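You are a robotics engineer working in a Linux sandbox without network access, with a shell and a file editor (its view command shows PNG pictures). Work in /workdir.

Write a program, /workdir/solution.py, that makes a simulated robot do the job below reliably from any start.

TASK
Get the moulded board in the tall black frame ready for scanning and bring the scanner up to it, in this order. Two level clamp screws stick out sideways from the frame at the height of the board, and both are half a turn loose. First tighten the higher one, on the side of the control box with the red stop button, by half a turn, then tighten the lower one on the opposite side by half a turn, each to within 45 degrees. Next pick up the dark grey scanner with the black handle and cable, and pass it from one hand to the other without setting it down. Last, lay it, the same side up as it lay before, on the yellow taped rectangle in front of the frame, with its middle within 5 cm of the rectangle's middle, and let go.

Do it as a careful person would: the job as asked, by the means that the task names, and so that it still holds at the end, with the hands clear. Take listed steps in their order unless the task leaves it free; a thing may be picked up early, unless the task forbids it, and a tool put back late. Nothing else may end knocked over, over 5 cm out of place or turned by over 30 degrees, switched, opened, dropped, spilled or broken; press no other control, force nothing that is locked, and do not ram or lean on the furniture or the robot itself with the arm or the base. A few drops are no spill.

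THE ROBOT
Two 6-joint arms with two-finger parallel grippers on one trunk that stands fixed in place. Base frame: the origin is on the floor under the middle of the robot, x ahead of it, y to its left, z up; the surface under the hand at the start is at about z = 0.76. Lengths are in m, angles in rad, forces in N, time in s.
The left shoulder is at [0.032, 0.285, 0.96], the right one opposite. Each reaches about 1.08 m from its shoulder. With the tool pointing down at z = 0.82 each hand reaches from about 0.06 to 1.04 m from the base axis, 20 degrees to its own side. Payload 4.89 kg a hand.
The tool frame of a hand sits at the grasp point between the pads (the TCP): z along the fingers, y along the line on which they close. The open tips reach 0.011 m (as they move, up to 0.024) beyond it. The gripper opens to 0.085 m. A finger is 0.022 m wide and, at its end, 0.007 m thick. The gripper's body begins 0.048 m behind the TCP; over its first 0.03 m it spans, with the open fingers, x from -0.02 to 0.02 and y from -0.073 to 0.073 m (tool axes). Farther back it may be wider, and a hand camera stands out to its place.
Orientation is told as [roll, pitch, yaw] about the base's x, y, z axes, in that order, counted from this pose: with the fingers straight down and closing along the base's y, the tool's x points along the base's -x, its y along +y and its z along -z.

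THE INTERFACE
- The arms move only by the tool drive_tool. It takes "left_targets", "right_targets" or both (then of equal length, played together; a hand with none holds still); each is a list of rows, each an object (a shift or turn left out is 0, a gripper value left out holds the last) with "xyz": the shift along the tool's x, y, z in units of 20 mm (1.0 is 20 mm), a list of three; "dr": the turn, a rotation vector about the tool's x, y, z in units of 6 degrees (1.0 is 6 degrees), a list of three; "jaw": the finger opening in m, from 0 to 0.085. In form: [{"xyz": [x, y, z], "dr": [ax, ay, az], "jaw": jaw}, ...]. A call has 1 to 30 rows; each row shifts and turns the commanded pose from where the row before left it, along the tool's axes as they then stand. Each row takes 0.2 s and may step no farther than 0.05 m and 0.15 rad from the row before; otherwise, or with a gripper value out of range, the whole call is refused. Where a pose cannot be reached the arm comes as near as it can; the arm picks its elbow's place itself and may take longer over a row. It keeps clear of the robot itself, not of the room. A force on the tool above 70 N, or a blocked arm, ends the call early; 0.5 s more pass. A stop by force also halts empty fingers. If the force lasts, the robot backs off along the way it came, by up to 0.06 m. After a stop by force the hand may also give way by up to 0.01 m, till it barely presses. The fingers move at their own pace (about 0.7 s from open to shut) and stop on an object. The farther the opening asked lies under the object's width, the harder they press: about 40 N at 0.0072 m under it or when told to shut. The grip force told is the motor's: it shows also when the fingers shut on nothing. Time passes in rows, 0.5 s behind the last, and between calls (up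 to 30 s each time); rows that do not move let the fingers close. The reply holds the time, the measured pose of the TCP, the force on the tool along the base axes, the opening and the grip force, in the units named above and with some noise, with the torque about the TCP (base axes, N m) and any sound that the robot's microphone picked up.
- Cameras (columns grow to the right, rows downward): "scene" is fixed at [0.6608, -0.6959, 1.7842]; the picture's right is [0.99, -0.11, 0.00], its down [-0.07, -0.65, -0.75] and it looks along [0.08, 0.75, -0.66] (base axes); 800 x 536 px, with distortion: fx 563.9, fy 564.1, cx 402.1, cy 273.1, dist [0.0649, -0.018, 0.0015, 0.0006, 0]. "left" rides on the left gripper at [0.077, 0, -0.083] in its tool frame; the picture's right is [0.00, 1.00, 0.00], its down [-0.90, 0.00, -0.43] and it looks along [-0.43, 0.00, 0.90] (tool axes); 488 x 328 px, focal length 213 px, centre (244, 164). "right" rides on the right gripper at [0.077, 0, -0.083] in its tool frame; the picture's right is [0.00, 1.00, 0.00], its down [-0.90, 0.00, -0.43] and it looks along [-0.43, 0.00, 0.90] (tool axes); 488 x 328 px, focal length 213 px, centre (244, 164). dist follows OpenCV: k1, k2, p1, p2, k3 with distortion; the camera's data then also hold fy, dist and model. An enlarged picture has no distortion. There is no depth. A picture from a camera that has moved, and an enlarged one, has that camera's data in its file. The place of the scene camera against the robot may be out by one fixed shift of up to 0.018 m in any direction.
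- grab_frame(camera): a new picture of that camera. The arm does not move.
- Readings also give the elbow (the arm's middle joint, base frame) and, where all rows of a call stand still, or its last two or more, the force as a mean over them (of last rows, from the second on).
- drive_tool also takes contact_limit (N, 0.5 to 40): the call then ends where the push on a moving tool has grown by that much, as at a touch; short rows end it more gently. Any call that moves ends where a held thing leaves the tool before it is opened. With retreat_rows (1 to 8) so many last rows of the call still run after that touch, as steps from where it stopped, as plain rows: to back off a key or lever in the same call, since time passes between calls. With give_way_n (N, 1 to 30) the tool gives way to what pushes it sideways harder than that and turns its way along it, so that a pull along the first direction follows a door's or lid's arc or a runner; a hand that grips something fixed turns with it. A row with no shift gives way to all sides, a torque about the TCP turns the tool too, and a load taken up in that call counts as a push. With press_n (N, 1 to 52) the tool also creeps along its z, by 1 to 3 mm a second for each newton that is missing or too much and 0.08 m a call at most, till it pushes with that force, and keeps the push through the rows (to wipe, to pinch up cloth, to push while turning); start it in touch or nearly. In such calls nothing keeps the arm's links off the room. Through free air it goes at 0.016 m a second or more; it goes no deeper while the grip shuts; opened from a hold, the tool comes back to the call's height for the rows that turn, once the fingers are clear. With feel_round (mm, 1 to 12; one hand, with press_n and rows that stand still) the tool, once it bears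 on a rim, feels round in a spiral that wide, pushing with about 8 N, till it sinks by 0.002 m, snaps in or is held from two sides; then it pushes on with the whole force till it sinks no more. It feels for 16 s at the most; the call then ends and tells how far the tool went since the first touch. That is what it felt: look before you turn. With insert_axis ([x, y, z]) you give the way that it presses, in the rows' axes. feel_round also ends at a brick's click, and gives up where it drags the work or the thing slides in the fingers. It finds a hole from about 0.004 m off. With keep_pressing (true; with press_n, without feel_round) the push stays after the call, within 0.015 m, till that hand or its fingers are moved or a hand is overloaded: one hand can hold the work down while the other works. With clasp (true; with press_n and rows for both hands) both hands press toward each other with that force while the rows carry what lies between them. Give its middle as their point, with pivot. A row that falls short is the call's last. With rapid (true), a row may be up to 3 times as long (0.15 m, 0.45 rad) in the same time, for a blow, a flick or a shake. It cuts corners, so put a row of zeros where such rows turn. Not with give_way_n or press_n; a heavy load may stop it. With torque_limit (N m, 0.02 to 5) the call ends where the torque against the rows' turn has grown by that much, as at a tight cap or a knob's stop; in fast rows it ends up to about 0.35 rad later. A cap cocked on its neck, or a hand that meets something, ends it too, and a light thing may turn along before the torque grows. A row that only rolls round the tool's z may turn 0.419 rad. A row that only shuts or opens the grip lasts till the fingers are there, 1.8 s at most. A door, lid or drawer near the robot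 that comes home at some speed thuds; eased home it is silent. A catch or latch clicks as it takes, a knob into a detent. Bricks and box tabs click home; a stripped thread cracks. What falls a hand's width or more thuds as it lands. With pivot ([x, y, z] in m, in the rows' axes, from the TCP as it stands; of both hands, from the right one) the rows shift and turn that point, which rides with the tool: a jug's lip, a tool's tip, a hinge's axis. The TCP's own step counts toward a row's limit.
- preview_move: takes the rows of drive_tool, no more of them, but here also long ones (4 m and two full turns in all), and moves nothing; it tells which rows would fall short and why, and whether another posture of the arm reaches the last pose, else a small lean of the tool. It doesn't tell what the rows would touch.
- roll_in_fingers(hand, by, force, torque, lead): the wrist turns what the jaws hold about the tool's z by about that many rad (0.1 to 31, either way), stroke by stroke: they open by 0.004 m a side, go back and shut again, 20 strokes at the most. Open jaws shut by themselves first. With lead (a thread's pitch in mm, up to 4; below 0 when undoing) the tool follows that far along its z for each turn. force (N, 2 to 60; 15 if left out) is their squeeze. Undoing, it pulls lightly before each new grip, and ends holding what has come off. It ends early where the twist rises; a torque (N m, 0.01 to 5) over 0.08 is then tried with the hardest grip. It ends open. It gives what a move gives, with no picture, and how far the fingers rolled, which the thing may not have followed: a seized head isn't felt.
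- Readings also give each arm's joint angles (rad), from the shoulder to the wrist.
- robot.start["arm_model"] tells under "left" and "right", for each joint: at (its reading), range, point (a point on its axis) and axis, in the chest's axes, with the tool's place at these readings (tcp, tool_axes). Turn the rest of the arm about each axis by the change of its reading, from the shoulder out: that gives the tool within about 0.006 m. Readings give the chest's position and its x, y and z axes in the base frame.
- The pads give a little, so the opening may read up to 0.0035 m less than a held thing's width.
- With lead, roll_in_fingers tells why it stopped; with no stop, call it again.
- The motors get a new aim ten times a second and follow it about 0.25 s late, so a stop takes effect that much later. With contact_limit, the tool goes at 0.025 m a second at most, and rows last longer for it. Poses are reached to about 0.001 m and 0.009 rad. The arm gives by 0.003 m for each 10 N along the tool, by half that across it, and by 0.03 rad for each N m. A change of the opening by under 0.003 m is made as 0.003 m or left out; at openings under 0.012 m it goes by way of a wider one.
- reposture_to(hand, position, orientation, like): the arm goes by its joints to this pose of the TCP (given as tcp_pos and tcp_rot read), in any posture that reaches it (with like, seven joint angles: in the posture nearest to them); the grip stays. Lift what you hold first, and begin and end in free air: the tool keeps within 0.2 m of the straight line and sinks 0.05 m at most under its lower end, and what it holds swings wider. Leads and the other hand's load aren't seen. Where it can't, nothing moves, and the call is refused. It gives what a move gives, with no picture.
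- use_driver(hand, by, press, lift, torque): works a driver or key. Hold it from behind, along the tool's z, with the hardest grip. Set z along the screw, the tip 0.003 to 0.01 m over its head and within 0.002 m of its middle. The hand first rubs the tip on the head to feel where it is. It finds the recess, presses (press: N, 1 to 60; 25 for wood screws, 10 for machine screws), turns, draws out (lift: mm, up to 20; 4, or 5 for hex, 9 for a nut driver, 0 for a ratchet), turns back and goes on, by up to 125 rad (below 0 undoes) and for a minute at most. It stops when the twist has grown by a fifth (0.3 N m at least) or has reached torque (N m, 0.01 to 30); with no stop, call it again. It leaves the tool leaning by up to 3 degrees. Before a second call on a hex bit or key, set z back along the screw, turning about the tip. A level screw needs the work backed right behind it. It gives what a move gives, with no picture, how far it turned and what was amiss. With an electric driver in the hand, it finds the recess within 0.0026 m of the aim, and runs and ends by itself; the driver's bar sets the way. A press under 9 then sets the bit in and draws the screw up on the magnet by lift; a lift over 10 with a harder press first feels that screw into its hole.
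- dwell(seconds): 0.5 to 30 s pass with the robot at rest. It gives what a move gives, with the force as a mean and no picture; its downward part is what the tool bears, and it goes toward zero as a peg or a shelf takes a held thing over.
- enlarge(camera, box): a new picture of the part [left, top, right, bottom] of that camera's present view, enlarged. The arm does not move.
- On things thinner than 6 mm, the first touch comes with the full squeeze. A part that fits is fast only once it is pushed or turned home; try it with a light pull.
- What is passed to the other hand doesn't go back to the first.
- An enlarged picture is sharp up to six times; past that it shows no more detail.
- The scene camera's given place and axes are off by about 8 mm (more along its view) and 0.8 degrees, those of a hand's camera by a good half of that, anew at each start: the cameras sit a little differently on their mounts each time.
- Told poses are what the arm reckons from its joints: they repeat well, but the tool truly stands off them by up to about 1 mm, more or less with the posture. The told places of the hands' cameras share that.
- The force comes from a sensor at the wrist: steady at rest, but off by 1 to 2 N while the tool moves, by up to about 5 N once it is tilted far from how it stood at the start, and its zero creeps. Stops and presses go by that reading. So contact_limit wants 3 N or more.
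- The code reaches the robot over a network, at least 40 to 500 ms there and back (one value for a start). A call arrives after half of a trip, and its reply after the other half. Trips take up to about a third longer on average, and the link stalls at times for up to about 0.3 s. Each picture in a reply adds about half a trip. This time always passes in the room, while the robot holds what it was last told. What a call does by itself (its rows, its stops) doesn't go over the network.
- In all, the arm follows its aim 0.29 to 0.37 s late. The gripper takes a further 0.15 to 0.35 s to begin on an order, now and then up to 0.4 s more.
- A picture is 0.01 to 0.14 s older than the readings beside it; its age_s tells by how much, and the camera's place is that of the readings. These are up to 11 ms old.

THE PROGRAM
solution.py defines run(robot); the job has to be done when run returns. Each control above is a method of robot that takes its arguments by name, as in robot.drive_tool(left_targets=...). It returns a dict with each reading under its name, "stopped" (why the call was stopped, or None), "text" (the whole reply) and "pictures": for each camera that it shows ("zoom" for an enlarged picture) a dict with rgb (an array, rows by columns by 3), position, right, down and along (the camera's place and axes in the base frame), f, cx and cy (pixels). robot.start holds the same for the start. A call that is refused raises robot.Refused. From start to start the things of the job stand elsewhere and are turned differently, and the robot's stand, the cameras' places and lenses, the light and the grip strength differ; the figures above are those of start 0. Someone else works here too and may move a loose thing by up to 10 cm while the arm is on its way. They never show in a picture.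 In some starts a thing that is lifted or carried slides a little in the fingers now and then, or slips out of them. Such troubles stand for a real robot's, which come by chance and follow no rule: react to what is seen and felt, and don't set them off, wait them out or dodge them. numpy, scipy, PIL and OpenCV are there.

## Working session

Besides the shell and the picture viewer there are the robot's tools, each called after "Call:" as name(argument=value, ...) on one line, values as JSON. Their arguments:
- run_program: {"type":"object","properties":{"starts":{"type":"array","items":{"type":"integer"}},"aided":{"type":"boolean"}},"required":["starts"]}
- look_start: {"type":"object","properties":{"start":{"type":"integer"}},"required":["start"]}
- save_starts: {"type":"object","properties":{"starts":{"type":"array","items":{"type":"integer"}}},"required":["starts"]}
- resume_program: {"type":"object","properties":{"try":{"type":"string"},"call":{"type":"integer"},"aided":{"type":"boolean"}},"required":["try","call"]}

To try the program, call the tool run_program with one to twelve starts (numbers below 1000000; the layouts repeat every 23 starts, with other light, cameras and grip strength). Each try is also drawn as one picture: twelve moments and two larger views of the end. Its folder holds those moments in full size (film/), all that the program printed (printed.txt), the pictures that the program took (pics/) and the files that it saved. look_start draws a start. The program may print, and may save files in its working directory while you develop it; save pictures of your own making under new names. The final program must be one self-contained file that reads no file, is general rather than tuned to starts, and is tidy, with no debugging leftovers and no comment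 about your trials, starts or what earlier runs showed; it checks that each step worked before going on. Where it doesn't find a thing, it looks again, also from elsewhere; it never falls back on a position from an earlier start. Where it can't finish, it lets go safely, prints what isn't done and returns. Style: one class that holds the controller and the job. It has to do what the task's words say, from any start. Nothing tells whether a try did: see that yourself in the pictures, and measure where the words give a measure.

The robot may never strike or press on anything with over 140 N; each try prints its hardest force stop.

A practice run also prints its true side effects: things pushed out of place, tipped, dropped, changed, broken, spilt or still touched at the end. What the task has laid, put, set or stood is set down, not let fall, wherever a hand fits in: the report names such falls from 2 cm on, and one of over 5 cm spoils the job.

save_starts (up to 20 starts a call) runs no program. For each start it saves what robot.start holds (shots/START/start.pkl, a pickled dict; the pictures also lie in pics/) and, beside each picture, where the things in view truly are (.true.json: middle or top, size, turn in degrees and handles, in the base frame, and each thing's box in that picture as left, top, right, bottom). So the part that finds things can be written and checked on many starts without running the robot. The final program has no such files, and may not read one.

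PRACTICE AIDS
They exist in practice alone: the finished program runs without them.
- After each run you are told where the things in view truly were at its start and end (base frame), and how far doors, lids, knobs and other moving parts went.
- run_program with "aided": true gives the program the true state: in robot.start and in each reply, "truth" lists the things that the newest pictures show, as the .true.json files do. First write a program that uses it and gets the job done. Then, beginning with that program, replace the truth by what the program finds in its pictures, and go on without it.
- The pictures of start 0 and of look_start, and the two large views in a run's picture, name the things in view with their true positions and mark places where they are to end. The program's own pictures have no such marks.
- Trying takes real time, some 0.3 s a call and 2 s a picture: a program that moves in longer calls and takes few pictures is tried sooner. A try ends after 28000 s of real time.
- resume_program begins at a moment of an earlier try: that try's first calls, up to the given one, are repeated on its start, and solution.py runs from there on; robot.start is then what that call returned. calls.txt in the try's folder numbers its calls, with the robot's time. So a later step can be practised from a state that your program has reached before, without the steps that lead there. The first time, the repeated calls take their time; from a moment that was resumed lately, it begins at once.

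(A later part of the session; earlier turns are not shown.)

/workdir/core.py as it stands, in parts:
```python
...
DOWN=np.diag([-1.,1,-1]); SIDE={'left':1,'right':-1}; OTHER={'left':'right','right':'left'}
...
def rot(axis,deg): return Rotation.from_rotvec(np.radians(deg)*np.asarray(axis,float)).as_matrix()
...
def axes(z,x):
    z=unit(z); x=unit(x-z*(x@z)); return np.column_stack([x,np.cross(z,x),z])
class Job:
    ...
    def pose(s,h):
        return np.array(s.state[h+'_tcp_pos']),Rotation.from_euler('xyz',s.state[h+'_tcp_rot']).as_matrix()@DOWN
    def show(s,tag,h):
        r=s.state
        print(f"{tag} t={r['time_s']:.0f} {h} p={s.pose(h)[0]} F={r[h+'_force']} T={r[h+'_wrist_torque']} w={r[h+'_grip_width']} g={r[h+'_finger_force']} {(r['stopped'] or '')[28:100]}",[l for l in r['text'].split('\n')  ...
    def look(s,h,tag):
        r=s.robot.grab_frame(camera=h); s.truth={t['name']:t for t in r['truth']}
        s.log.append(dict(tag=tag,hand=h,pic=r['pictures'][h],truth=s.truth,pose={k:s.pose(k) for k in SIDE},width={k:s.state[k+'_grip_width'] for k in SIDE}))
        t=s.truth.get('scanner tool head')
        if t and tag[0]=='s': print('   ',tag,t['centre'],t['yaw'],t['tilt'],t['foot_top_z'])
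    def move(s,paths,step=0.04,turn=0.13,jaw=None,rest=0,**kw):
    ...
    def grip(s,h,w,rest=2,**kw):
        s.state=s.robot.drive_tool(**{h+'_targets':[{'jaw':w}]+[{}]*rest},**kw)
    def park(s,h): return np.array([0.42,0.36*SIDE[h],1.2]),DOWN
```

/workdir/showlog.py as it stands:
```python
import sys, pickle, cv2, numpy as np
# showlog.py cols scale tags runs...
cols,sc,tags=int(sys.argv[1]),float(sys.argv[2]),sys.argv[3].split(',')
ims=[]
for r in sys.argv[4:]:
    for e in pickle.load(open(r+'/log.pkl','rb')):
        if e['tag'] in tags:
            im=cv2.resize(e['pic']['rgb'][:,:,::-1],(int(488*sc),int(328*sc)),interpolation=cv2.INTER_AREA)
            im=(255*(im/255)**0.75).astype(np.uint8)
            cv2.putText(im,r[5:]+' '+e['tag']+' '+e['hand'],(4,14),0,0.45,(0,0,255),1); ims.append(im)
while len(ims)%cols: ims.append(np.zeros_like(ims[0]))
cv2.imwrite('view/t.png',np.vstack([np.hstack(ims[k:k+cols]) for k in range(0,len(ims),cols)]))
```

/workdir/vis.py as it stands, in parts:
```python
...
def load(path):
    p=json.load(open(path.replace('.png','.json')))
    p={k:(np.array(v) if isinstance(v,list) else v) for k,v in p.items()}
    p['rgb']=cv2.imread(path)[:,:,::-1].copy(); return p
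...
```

```bash
cd /workdir; ls runs/012_start6 runs/012_start6/film runs/012_start6/pics | head -80; python3 -c "
import json
for k in range(23):
    import glob
    f=glob.glob(f'shots/{k}/pics/*scene.true.json')[0]
    t=json.load(open(f))
    if isinstance(t,dict): t=t.get('things',t)
    for e in t:
        if 'scanner' in e['name'] and 'goal' not in e['name']: print(k,e)
"
```

```text
runs/012_start6:
calls.txt
film
film.png
log.pkl
pics
printed.txt
solution.py

runs/012_start6/film:
00_0s.png
01_12s.png
02_29s.png
03_45s.png
04_67s.png
05_77s.png
06_98s.png
07_114s.png
08_136s.png
09_156s.png
10_182s.png
11_198s.png

runs/012_start6/pics:
000_left.json
000_left.png
000_right.json
000_right.png
000_scene.json
000_scene.png
002_left.json
002_left.png
003_right.json
003_right.png
005_left.json
005_left.png
007_right.json
007_right.png
011_left.json
011_left.png
013_left.json
013_left.png
015_left.json
015_left.png
022_left.json
022_left.png
029_left.json
029_left.png
035_left.json
035_left.png
042_left.json
042_left.png
050_right.json
050_right.png
052_right.json
052_right.png
055_right.json
055_right.png
062_right.json
062_right.png
068_right.json
068_right.png
075_right.json
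075_right.png
081_right.json
081_right.png
089_left.json
089_left.png
093_right.json
093_right.png
095_right.json
095_right.png
101_right.json
101_right.png
103_right.json
103_right.png
106_right.json
106_right.png
108_left.json
108_left.png
0 {'name': 'scanner tool head', 'centre': [0.625, -0.045, 0.792], 'size': [0.23, 0.2, 0.064], 'yaw': 72.0, 'tilt': 0, 'foot_top_z': [0.76, 0.824], 'box': [292, 374, 405, 480]}
1 {'name': 'scanner tool head', 'centre': [0.621, -0.076, 0.792], 'size': [0.23, 0.2, 0.064], 'yaw': -178.0, 'tilt': 0, 'foot_top_z': [0.76, 0.824], 'box': [349, 311, 434, 381]}
2 {'name': 'scanner tool head', 'centre': [0.682, 0.025, 0.792], 'size': [0.23, 0.2, 0.064], 'yaw': 6.0, 'tilt': 0, 'foot_top_z': [0.76, 0.824], 'box': [258, 380, 366, 477]}
3 {'name': 'scanner tool head', 'centre': [0.538, 0.03, 0.792], 'size': [0.23, 0.2, 0.064], 'yaw': -27.0, 'tilt': 0, 'foot_top_z': [0.76, 0.824], 'box': [238, 400, 353, 501]}
4 {'name': 'scanner tool head', 'centre': [0.558, 0.02, 0.792], 'size': [0.23, 0.2, 0.064], 'yaw': 88.0, 'tilt': 0, 'foot_top_z': [0.76, 0.824], 'box': [236, 390, 344, 507]}
5 {'name': 'scanner tool head', 'centre': [0.578, 0.02, 0.792], 'size': [0.23, 0.2, 0.064], 'yaw': 105.0, 'tilt': 0, 'foot_top_z': [0.76, 0.824], 'box': [449, 364, 559, 470]}
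6 {'name': 'scanner tool head', 'centre': [0.554, 0.031, 0.792], 'size': [0.23, 0.2, 0.064], 'yaw': 161.0, 'tilt': 0, 'foot_top_z': [0.76, 0.825], 'box': [456, 381, 577, 487]}
7 {'name': 'scanner tool head', 'centre': [0.472, -0.076, 0.792], 'size': [0.23, 0.2, 0.064], 'yaw': -154.0, 'tilt': 0, 'foot_top_z': [0.76, 0.824], 'box': [446, 313, 542, 381]}
8 {'name': 'scanner tool head', 'centre': [0.645, 0.035, 0.792], 'size': [0.23, 0.2, 0.064], 'yaw': 58.0, 'tilt': 0, 'foot_top_z': [0.76, 0.824], 'box': [434, 361, 541, 460]}
9 {'name': 'scanner tool head', 'centre': [0.824, -0.135, 0.792], 'size': [0.23, 0.2, 0.064], 'yaw': 131.0, 'tilt': 0, 'foot_top_z': [0.76, 0.824], 'box': [333, 393, 459, 491]}
10 {'name': 'scanner tool head', 'centre': [0.5, 0.008, 0.792], 'size': [0.23, 0.2, 0.064], 'yaw': -96.0, 'tilt': 0, 'foot_top_z': [0.76, 0.824], 'box': [472, 371, 580, 466]}
11 {'name': 'scanner tool head', 'centre': [0.574, -0.109, 0.792], 'size': [0.23, 0.2, 0.064], 'yaw': -131.0, 'tilt': 0, 'foot_top_z': [0.76, 0.824], 'box': [305, 386, 396, 483]}
12 {'name': 'scanner tool head', 'centre': [0.552, -0.084, 0.792], 'size': [0.23, 0.2, 0.064], 'yaw': 65.0, 'tilt': 0, 'foot_top_z': [0.76, 0.824], 'box': [465, 373, 579, 480]}
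13 {'name': 'scanner tool head', 'centre': [0.771, -0.048, 0.792], 'size': [0.23, 0.2, 0.064], 'yaw': 9.0, 'tilt': 0, 'foot_top_z': [0.76, 0.824], 'box': [344, 327, 456, 421]}
14 {'name': 'scanner tool head', 'centre': [0.437, -0.023, 0.792], 'size': [0.23, 0.2, 0.064], 'yaw': -78.0, 'tilt': 0, 'foot_top_z': [0.76, 0.824], 'box': [247, 392, 367, 491]}
15 {'name': 'scanner tool head', 'centre': [0.828, -0.063, 0.792], 'size': [0.23, 0.2, 0.064], 'yaw': 60.0, 'tilt': 0, 'foot_top_z': [0.76, 0.824], 'box': [319, 393, 427, 501]}
16 {'name': 'scanner tool head', 'centre': [0.525, 0.075, 0.792], 'size': [0.23, 0.2, 0.064], 'yaw': -72.0, 'tilt': 0, 'foot_top_z': [0.76, 0.824], 'box': [227, 401, 343, 486]}
17 {'name': 'scanner tool head', 'centre': [0.579, -0.051, 0.792], 'size': [0.23, 0.2, 0.064], 'yaw': 30.0, 'tilt': 0, 'foot_top_z': [0.76, 0.824], 'box': [432, 370, 552, 463]}
18 {'name': 'scanner tool head', 'centre': [0.557, -0.039, 0.792], 'size': [0.23, 0.2, 0.064], 'yaw': -139.0, 'tilt': 0, 'foot_top_z': [0.76, 0.824], 'box': [433, 349, 553, 445]}
19 {'name': 'scanner tool head', 'centre': [0.714, -0.11, 0.792], 'size': [0.23, 0.2, 0.064], 'yaw': 46.0, 'tilt': 0, 'foot_top_z': [0.76, 0.824], 'box': [439, 348, 549, 448]}
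20 {'name': 'scanner tool head', 'centre': [0.544, -0.017, 0.792], 'size': [0.23, 0.2, 0.064], 'yaw': -111.0, 'tilt': 0, 'foot_top_z': [0.76, 0.824], 'box': [394, 340, 488, 405]}
21 {'name': 'scanner tool head', 'centre': [0.472, -0.111, 0.792], 'size': [0.23, 0.2, 0.064], 'yaw': -138.0, 'tilt': 0, 'foot_top_z': [0.76, 0.824], 'box': [241, 418, 353, 522]}
22 {'name': 'scanner tool head', 'centre': [0.717, -0.069, 0.792], 'size': [0.23, 0.2, 0.064], 'yaw': 80.0, 'tilt': 0, 'foot_top_z': [0.76, 0.824], 'box': [367, 354, 468, 451]}
```

```bash
cd /workdir; python3 showlog.py 3 1.0 far,near,survey,s_high,s_low runs/012_start6; ls view
```

```text
scene_0.png
scene_12.png
scene_16.png
scene_20.png
scene_4.png
scene_8.png
scene_rest.png
t.png
```

View /workdir/view/t.png

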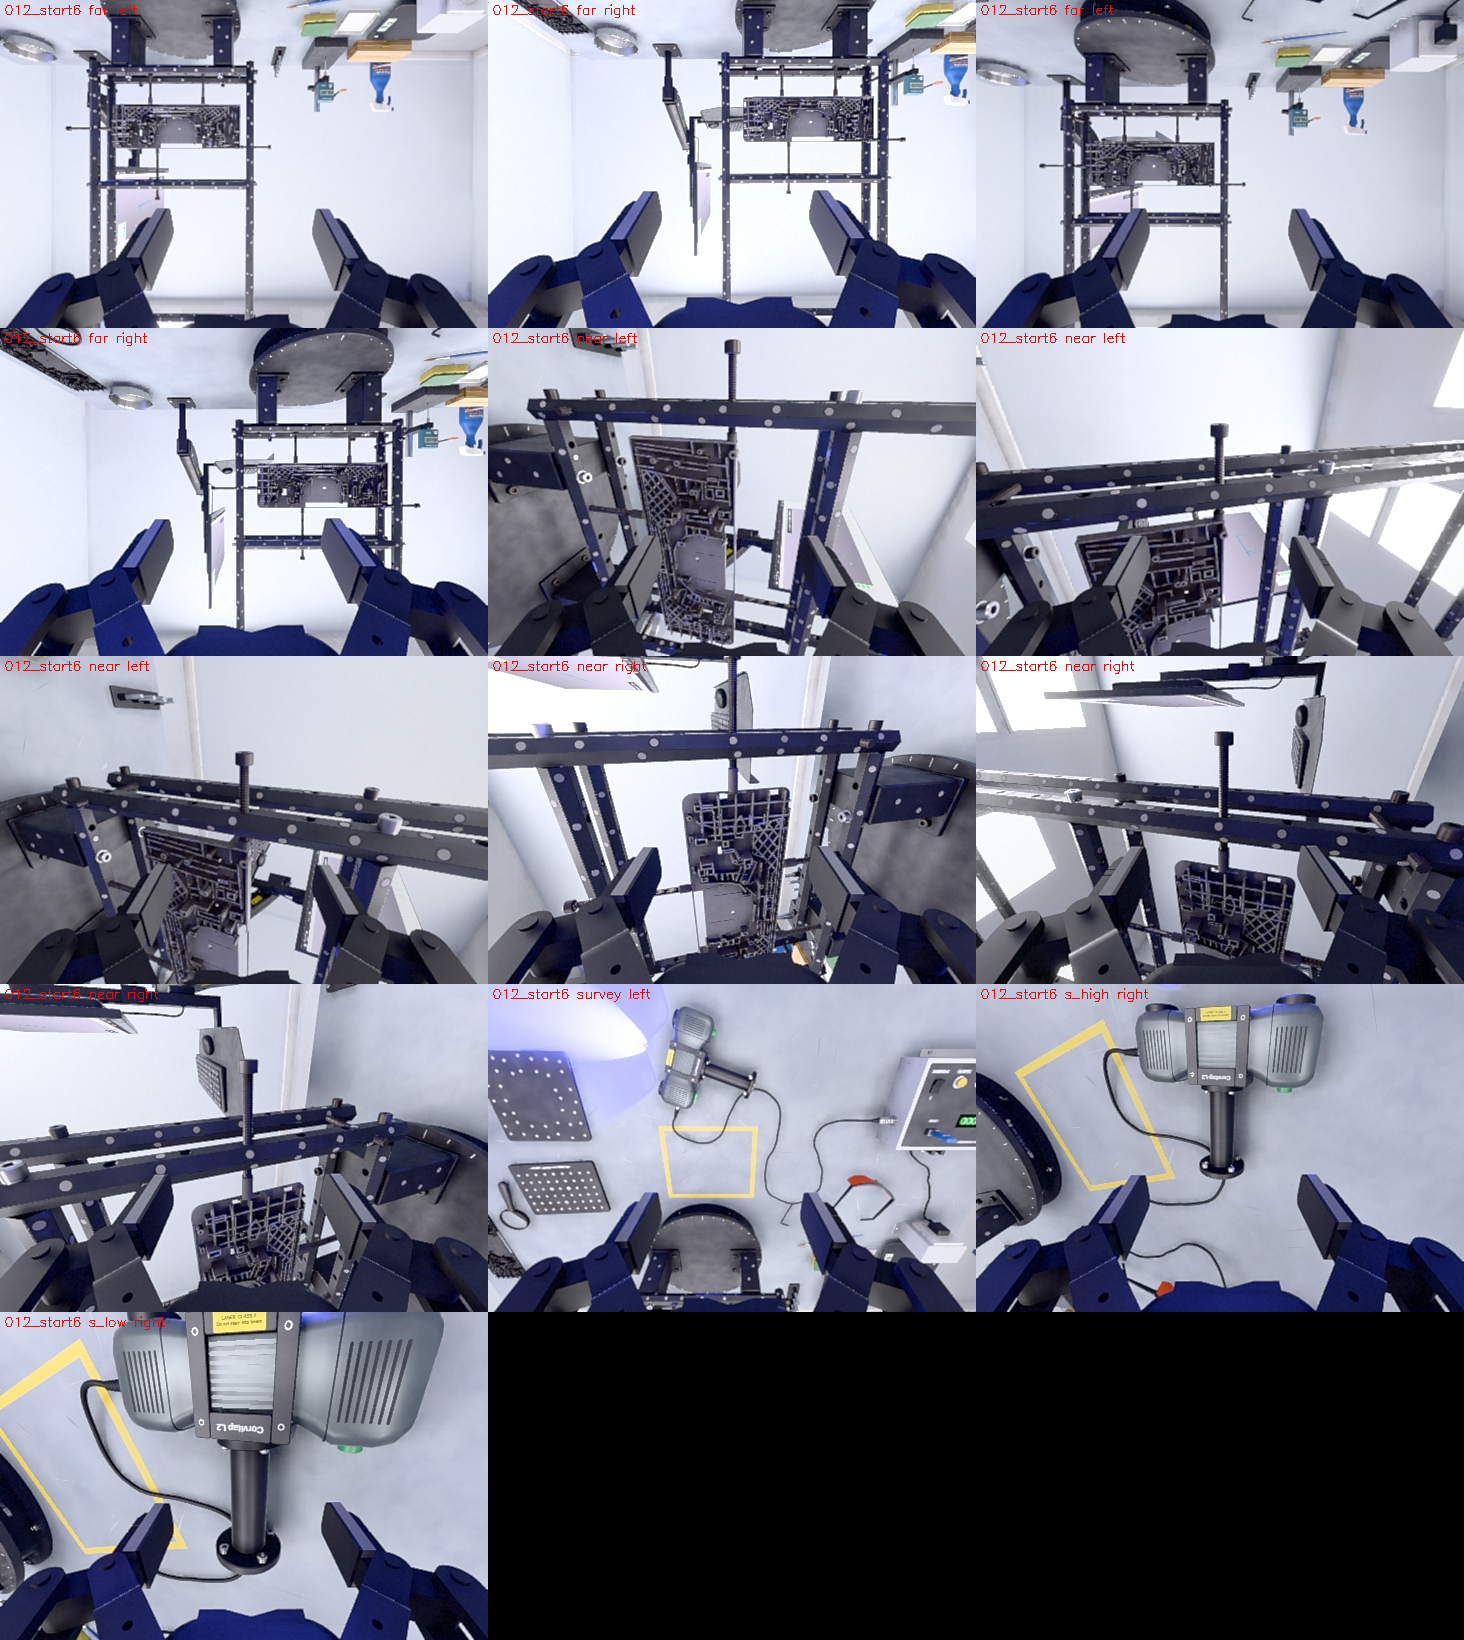

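```bash
cd /workdir; cat > e10.py <<'EOF'
    def scanner(s,sign=-1):
        t=s.truth['scanner tool head']; R=rot(Z,t['yaw'])@rot(X,sign*t['tilt'])
        return np.array(t['centre'])+R@[0.014,0,-0.002],R,t['yaw']
    def hold(s,o,S,v,tilt,roll,d,cam):
        R=S@rot(Y,roll)@rot(X,tilt)@axes(-Z,Y*cam)
        return o+S@[0,v,0]+R[:,2]*(d-0.023),R
    def rel(s,h,sign=-1):
        o,S,_=s.scanner(sign); p,R=s.pose(h); q=S.T@(p-o); z=S.T@R[:,2]
        k=-(q[0]*z[0]+q[2]*z[2])/(z[0]**2+z[2]**2)
        print('      rel',h,'v=%.4f d=%.4f tilt=%.1f'%((q+k*z)[1],0.023-k,np.degrees(np.arcsin(z[1]))))
def run(robot):
  s=Job(robot)
  try:
    s.truth={t['name']:t for t in robot.start['truth']}
    goal=np.array([t for t in s.robot.start['truth'] if t['name'].startswith('taped')][0]['top'])
    o,S,yaw=s.scanner(); yaw=(yaw+270)%360-270
    a='right' if yaw>-90 else 'left'; b=OTHER[a]; sg=SIDE[b]; yh=-90+15*sg
    s.move({b:s.park(b)})
    S=rot(Z,yaw)
    p,R=s.hold(o,S,-0.042,0,0,0.027,-1)
    s.move({a:[((p+s.pose(a)[0])/2+0.08*Z,rot(Z,(yaw+90)/2)@DOWN),(p+0.17*Z+S@[0,0.02,0],R)]},jaw=0.085,rest=1); s.look(a,'s_high')
    s.move({a:(p+0.07*Z,R)},rest=1); s.look(a,'s_low')
    s.move({a:(p+0.05*Z,R)},jaw=0.055,rest=1)
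    s.move({a:(p,R)},contact_limit=8,rest=1); s.show('down',a)
    s.grip(a,0); s.show('grip',a)
    hinge=o+S@[0,0.09,-0.028]
    path=[(hinge+S@rot(X,-k)@S.T@(p-hinge),R) for k in (15,30,45)]
    s.move({a:path+[(path[-1][0]+0.03*Z,R)]},step=0.008,rest=3); s.show('lift',a); s.look(a,'s_lift'); s.rel(a)
    o1,S1,_=s.scanner(); p,R=s.pose(a); Sr=R.T@S1; orr=R.T@(o1-p)
    def A(o,S): R=S@Sr.T; return o-R@orr,R
    UP=NOSE
    g=goal+0.03*Z-rot(Z,yh)@[-0.007,0.02,0]
    mid=np.array([min(o1[0],goal[0]-0.09),o1[1],o1[2]]); hi=g+0.08*Z-0.03*X
    t0=s.truth['scanner tool head']['tilt']
    s.move({a:[A(mid,S1),A((mid+hi)/2,rot(Z,(yaw+yh)/2)@rot(X,-t0)),A(hi,rot(Z,yh)@rot(X,-t0)),A(hi,rot(Z,yh)@rot(X,UP))]},step=0.02,turn=0.08,rest=3); s.show('carry',a); s.look(a,'s_carry'); s.rel(a,1)
    o,S,_=s.scanner(1)
    if UP==0: S=rot(Z,_)
    p,R=s.hold(o,S,-0.002,0,-28*sg,0.019,1)
    s.move({b:[((p+s.pose(b)[0])/2+0.1*Z,rot(Z,-85*sg)@DOWN),(p-R[:,2]*0.17,R)]},jaw=0.085,rest=1); s.look(b,'s_bfar')
    s.move({b:(p-R[:,2]*0.09,R)},rest=1); s.look(b,'s_bnear')
    s.move({b:(p-R[:,2]*0.05,R)},jaw=0.05,rest=2); s.show('bpre',b)
    s.move({b:(p,R)},contact_limit=5,rest=2); s.show('bin',b)
    s.grip(b,0.036)
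    s.move({b:(p+S[:,1]*0.005,R)},step=0.001,contact_limit=3,rest=2); s.show('seat',b)
    s.grip(b,0,rest=3); s.show('bgrip',b); s.show('',a); s.look(b,'s_both'); s.rel(b,1); s.look('scene','x')
    s.grip(a,0.075,rest=3); s.show('aopen',b); s.show('',a); s.look(b,'s_b'); s.rel(b,1)
    p,R=s.pose(a)
    s.move({a:[(p+0.015*S[:,2],R),(p+0.03*S[:,2]-R[:,2]*0.1,R)]},step=0.01,rest=3); s.show('aout',b); s.look(a,'s_aout'); s.rel(b,1)
    s.move({a:(s.pose(a)[0]-0.1*X+0.05*Z,R)})
    p,R=s.pose(b); Sr=R.T@S; orr=R.T@(o-p)
    s.move({b:[A(g+0.04*Z,rot(Z,yh)@rot(X,UP*0.6)),A(g+0.012*Z,rot(Z,yh))]},step=0.01,turn=0.06); s.show('low',b); s.look(b,'s_blow')
    s.move({b:A(g-0.002*Z,rot(Z,yh))},step=0.003,contact_limit=12,rest=3); s.show('lay',b); s.look(b,'s_lay'); s.rel(b)
    s.grip(b,0.04); s.show('open',b)
    p,R=s.pose(b)
    s.move({b:[(p-0.003*S[:,1],R),(p-0.003*S[:,1]-R[:,2]*0.12,R)]},step=0.015,rest=1); s.look(b,'s_end')
  finally: pickle.dump(s.log,open('log.pkl','wb'))
NOSE=20
EOF
cat core.py e10.py > solution.py
```

```text
(no output)
```

Call:
run_program(starts=[6], aided=true)

```text
start 6: the program ran to its end; ended at 70 s after 36 calls; force stops 0; side effects: none; picture: runs/014_start6/film.png
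truly, at the start (base frame, m): upper clamp screw middle [1.066, 0.232, 1.168], turned to 180.0 degrees (shut 0.0, open 720.0); lower clamp screw middle [1.065, -0.24, 1.121], turned to 180.0 degrees (shut 0.0, open 720.0); scanner tool head middle [0.554, 0.031, 0.792], turned 161.0 degrees; taped scan spot top [0.795, 0.02, 0.76], turned -90.0 degrees
truly, at the end (base frame, m): upper clamp screw middle [1.066, 0.232, 1.168], turned to 180.0 degrees (shut 0.0, open 720.0); lower clamp screw middle [1.065, -0.24, 1.121], turned to 180.0 degrees (shut 0.0, open 720.0); scanner tool head middle [0.78, 0.033, 0.792], turned -104.0 degrees; taped scan spot top [0.795, 0.02, 0.76], turned -90.0 degrees; scan button middle [0.774, -0.055, 0.789], slid to -0.0 (shut 0.0, open 0.003); scanner lead middle [0.76, 0.248, 0.768]; moulded board middle [1.057, 0.01, 1.116], turned -90.0 degrees; target frame middle [1.1, 0.0, 1.055], turned to 0.0 degrees (shut 0.0, open 270.0); five mm hex key middle [0.98, 0.27, 0.762], turned -20.0 degrees; lower clamp pad middle [1.065, -0.173, 1.121], slid to 0.0006 (shut 0.0, open 0.002); target plate middle [0.61, -0.4, 0.764], turned -90.0 degrees; long clamp pad middle [1.067, -0.041, 1.18], slid to 0.0 (shut 0.0, open 0.002); calibration plate middle [0.875, -0.42, 0.766], turned -87.0 degrees
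truly, parts that move: upper clamp screw turns from 0 (shut) to 720 (open) degrees: 180 at the start, 180 to 180 on the way, 180 at the end; lower clamp screw turns from 0 (shut) to 720 (open) degrees: 180 at the start, 180 to 180 on the way, 180 at the end; scan button slides from 0 (shut) to 3 (open) mm: -0 at the start, -0 to -0 on the way, -0 at the end; power switch turns from -13 (shut) to 13 (open) degrees: 13 at the start, 13 to 13 on the way, 13 at the end; target frame turns from 0 (shut) to 270 (open) degrees: 0 at the start, 0 to 0 on the way, 0 at the end; lower clamp pad slides from 0 (shut) to 2 (open) mm: 0.6 at the start, 0.6 to 0.6 on the way, 0.6 at the end; long clamp pad slides from 0 (shut) to 2 (open) mm: 0 at the start, 0 to 0 on the way, 0 at the end; long clamp screw turns from 0 (shut) to 720 (open) degrees: 0 at the start, 0 to 0 on the way, 0 at the end
    s_high [0.554, 0.031, 0.792] 161.0 0 [0.76, 0.825]
    s_low [0.554, 0.031, 0.792] 161.0 0 [0.76, 0.825]
down t=13 left p=[0.5554 0.0752 0.7862] F=[-0.1, -0.6, 0.2] T=[0.08, -0.01, 0.01] w=0.0552 g=0.0  
grip t=15 left p=[0.555  0.0754 0.786 ] F=[-0.7, -0.3, 0.0] T=[0.06, -0.09, -0.05] w=0.0316 g=21.1  
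lift t=20 left p=[0.5371 0.0227 0.9024] F=[0.3, -0.2, -11.5] T=[0.71, -0.15, -0.02] w=0.0312 g=20.5  
    s_lift [0.539, -0.018, 0.887] 161.0 34 [0.804, 0.971]
      rel left v=-0.0443 d=0.0307 tilt=33.9
carry t=30 left p=[0.7093 0.025  0.8494] F=[-0.1, -2.8, -10.4] T=[0.4, 0.75, 0.28] w=0.032 g=20.6  
    s_carry [0.746, 0.03, 0.85] -105.0 8 [0.804, 0.897]
      rel left v=-0.0276 d=0.0142 tilt=45.9
    s_bfar [0.746, 0.03, 0.851] -105.0 8 [0.804, 0.897]
    s_bnear [0.746, 0.03, 0.851] -105.0 8 [0.804, 0.897]
bpre t=40 right p=[ 0.7278 -0.0061  0.8948] F=[0.6, 0.4, -0.1] T=[-0.09, 0.02, 0.04] w=0.05 g=0.1  
bin t=43 right p=[0.7395 0.0156 0.8513] F=[0.7, 0.0, -0.5] T=[0.0, 0.04, 0.05] w=0.05 g=0.1  
seat t=48 right p=[0.7431 0.0141 0.8517] F=[-2.4, -1.6, -1.1] T=[-0.03, 0.08, -0.05] w=0.0372 g=1.9  
bgrip t=50 right p=[0.7437 0.0142 0.8517] F=[-1.0, -2.7, 0.3] T=[0.01, 0.39, 0.02] w=0.0316 g=20.8  
 t=50 left p=[0.7096 0.0259 0.8494] F=[0.9, -0.4, -10.4] T=[0.3, 0.36, 0.45] w=0.032 g=20.8  
    s_both [0.747, 0.031, 0.851] -105.0 8 [0.803, 0.898]
      rel right v=0.0012 d=0.0193 tilt=-0.5
aopen t=53 right p=[0.7445 0.0148 0.8491] F=[0.0, 0.9, -4.8] T=[-0.07, 0.39, -0.02] w=0.0316 g=20.7  
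 t=53 left p=[0.7089 0.0254 0.85  ] F=[0.5, -2.0, -0.4] T=[0.15, 0.01, 0.15] w=0.0748 g=0.1  
    s_b [0.748, 0.031, 0.848] -104.0 7 [0.801, 0.894]
      rel right v=0.0007 d=0.0191 tilt=0.8
aout t=58 right p=[0.7445 0.0148 0.8491] F=[-0.1, 0.6, -4.9] T=[-0.02, 0.35, -0.03] w=0.0316 g=21.3  
    s_aout [0.748, 0.031, 0.848] -104.0 7 [0.801, 0.894]
      rel right v=0.0007 d=0.0191 tilt=0.8
low t=62 right p=[0.7761 0.0169 0.8032] F=[0.7, -0.1, -5.1] T=[0.11, 0.47, 0.06] w=0.0316 g=20.6  
    s_blow [0.78, 0.033, 0.802] -104.0 1 [0.767, 0.837]
lay t=65 right p=[0.7768 0.0166 0.7933] F=[3.0, 0.7, -0.3] T=[0.07, 0.11, -0.03] w=0.0316 g=20.9  
    s_lay [0.78, 0.033, 0.792] -104.0 0 [0.76, 0.824]
      rel right v=0.0009 d=0.0188 tilt=0.6
open t=67 right p=[0.7758 0.0166 0.7922] F=[0.5, 0.4, 0.1] T=[-0.11, 0.07, 0.03] w=0.0404 g=0.1  
    s_end [0.78, 0.033, 0.792] -104.0 0 [0.76, 0.824]
```

```bash
cd /workdir; python3 showlog.py 3 1.0 s_high,s_low,s_lift,s_carry,s_bfar,s_bnear,s_both,x,s_aout,s_blow,s_lay,s_end runs/014_start6
```

```text
(no output)
```

View /workdir/view/t.png

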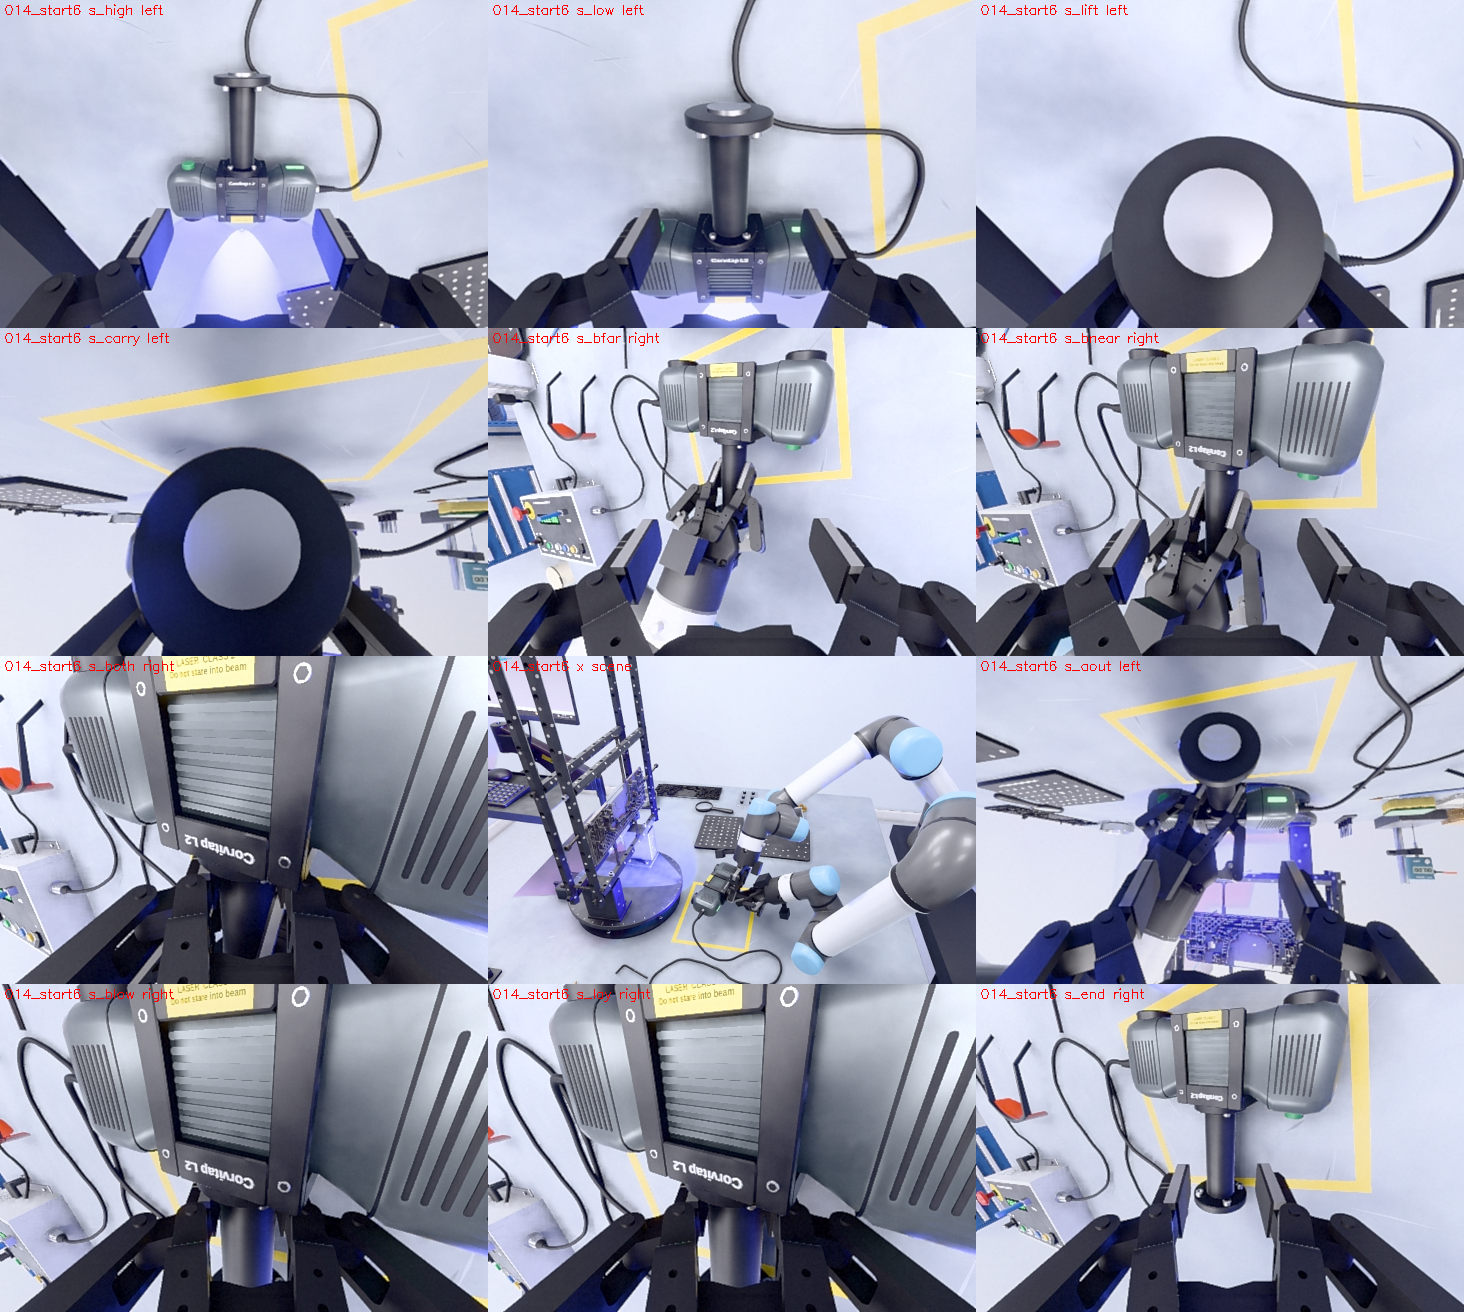

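```bash
cd /workdir; cat > t1.py <<'EOF'
import pickle, numpy as np, cv2
from scipy.spatial.transform import Rotation
np.set_printoptions(precision=4,suppress=True,linewidth=200)
DOWN=np.diag([-1.,1,-1])
for k in range(23):
    s=pickle.load(open(f'shots/{k}/start.pkl','rb'))
    out=[]
    for h in ('left','right'):
        p=s['pictures'][h]; R=Rotation.from_euler('xyz',s[h+'_tcp_rot']).as_matrix()@DOWN
        out.append(f"{R.T@(np.array(p['position'])-s[h+'_tcp_pos'])} {(R.T@p['along']).round(3)} f={p['f']:.0f} w={s[h+'_grip_width']}")
    print(k,*out)
print({k:v for k,v in p.items() if k!='rgb'})
ims=[]
for k in (1,7):
    im=cv2.imread(f'shots/{k}/pics/000_right.png')[170:328,60:428]
    ims.append((255*(cv2.resize(im,None,fx=3.5,fy=3.5,interpolation=cv2.INTER_CUBIC)/255)**0.6).astype(np.uint8))
cv2.imwrite('view/t.png',np.vstack(ims))
EOF
python3 t1.py
```

```text
0 [ 0.0765 -0.0004 -0.0825] [-0.43   0.001  0.903] f=213 w=0.0852 [ 0.0767  0.0007 -0.0829] [-0.43   0.001  0.903] f=213 w=0.0852
1 [ 0.0788 -0.0009 -0.0816] [-0.431  0.001  0.903] f=213 w=0.0853 [ 0.0765  0.     -0.0829] [-0.431  0.     0.903] f=213 w=0.0853
2 [ 0.0765 -0.0006 -0.0825] [-0.43   0.002  0.903] f=213 w=0.0852 [ 0.0767 -0.     -0.0828] [-0.43   0.002  0.903] f=213 w=0.0852
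3 [ 0.0768 -0.0005 -0.0827] [-0.432 -0.001  0.902] f=213 w=0.0852 [ 0.0768  0.0003 -0.0831] [-0.431 -0.002  0.903] f=213 w=0.0852
4 [ 0.0763 -0.0005 -0.0823] [-0.431 -0.     0.902] f=213 w=0.0851 [ 0.0769  0.     -0.0829] [-0.43   0.     0.903] f=213 w=0.0851
5 [ 0.0763  0.0003 -0.0828] [-0.43  -0.     0.903] f=213 w=0.0851 [ 0.0769 -0.     -0.083 ] [-0.43   0.     0.903] f=213 w=0.0851
6 [ 0.0761 -0.0005 -0.0817] [-0.431 -0.     0.902] f=213 w=0.0852 [ 0.077   0.0003 -0.0827] [-0.431 -0.     0.902] f=213 w=0.0852
7 [ 0.0768 -0.0003 -0.0828] [-0.43  -0.001  0.903] f=213 w=0.0851 [ 0.0762  0.0003 -0.0831] [-0.431  0.001  0.903] f=213 w=0.0851
8 [ 0.077   0.0005 -0.0828] [-0.43   0.     0.903] f=213 w=0.0851 [ 0.077  -0.0004 -0.083 ] [-0.431  0.001  0.902] f=213 w=0.0851
9 [ 0.0773 -0.0006 -0.0825] [-0.431  0.002  0.902] f=213 w=0.0852 [ 0.0767  0.0001 -0.0829] [-0.43   0.001  0.903] f=213 w=0.0852
10 [ 0.0777  0.0006 -0.0827] [-0.428  0.     0.904] f=213 w=0.0852 [ 0.0772 -0.0003 -0.0829] [-0.428  0.     0.904] f=213 w=0.0852
11 [ 0.0766 -0.0008 -0.0825] [-0.432 -0.     0.902] f=213 w=0.0853 [ 0.0767  0.0001 -0.083 ] [-0.431  0.     0.902] f=213 w=0.0853
12 [ 0.0765 -0.0003 -0.0829] [-0.43  -0.001  0.903] f=213 w=0.0852 [ 0.0767 -0.0001 -0.0829] [-0.43  -0.     0.903] f=213 w=0.0852
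13 [ 0.0777  0.     -0.0823] [-0.432  0.     0.902] f=213 w=0.0851 [ 0.0767 -0.0003 -0.0831] [-0.431  0.001  0.902] f=213 w=0.0851
14 [ 0.0762 -0.0004 -0.0824] [-0.43  -0.001  0.903] f=213 w=0.0853 [ 0.0767  0.0003 -0.083 ] [-0.43  -0.001  0.903] f=213 w=0.0853
15 [ 0.0775  0.0005 -0.0826] [-0.431 -0.     0.902] f=213 w=0.0852 [ 0.0769  0.     -0.0828] [-0.43  -0.001  0.903] f=213 w=0.0852
16 [ 0.0762  0.0001 -0.0826] [-0.43   0.     0.903] f=213 w=0.0852 [ 0.0768  0.     -0.083 ] [-0.43   0.     0.903] f=213 w=0.0852
17 [ 0.0772 -0.0004 -0.0827] [-0.43  -0.     0.903] f=213 w=0.0853 [ 0.0769 -0.0003 -0.0833] [-0.43   0.001  0.903] f=213 w=0.0853
18 [ 0.0763 -0.0005 -0.0824] [-0.43  -0.001  0.903] f=213 w=0.0852 [ 0.0767  0.0003 -0.083 ] [-0.43  -0.001  0.903] f=213 w=0.0852
19 [ 0.0762 -0.0008 -0.0824] [-0.431  0.001  0.902] f=213 w=0.0853 [ 0.0766  0.0003 -0.083 ] [-0.43   0.     0.903] f=213 w=0.0853
20 [ 0.0767  0.0002 -0.0828] [-0.43  -0.001  0.903] f=213 w=0.0852 [ 0.077   0.0002 -0.0828] [-0.431 -0.002  0.903] f=213 w=0.0852
21 [ 0.0761 -0.0003 -0.0821] [-0.432 -0.001  0.902] f=213 w=0.0851 [ 0.0771  0.0004 -0.0829] [-0.432 -0.001  0.902] f=213 w=0.0851
22 [ 0.0779  0.0004 -0.0822] [-0.431  0.     0.903] f=213 w=0.0852 [ 0.0769 -0.0002 -0.0827] [-0.43   0.     0.903] f=213 w=0.0852
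{'position': array([ 0.3496, -0.2079,  1.3612]), 'right': array([0.0003, 1.    , 0.0003]), 'down': array([ 0.9029, -0.0004,  0.4297]), 'along': array([ 0.4297,  0.0002, -0.9029]), 'f': 212.9, 'cx': 244.0, 'cy': 164.0, 'age_s': 0.048}
```

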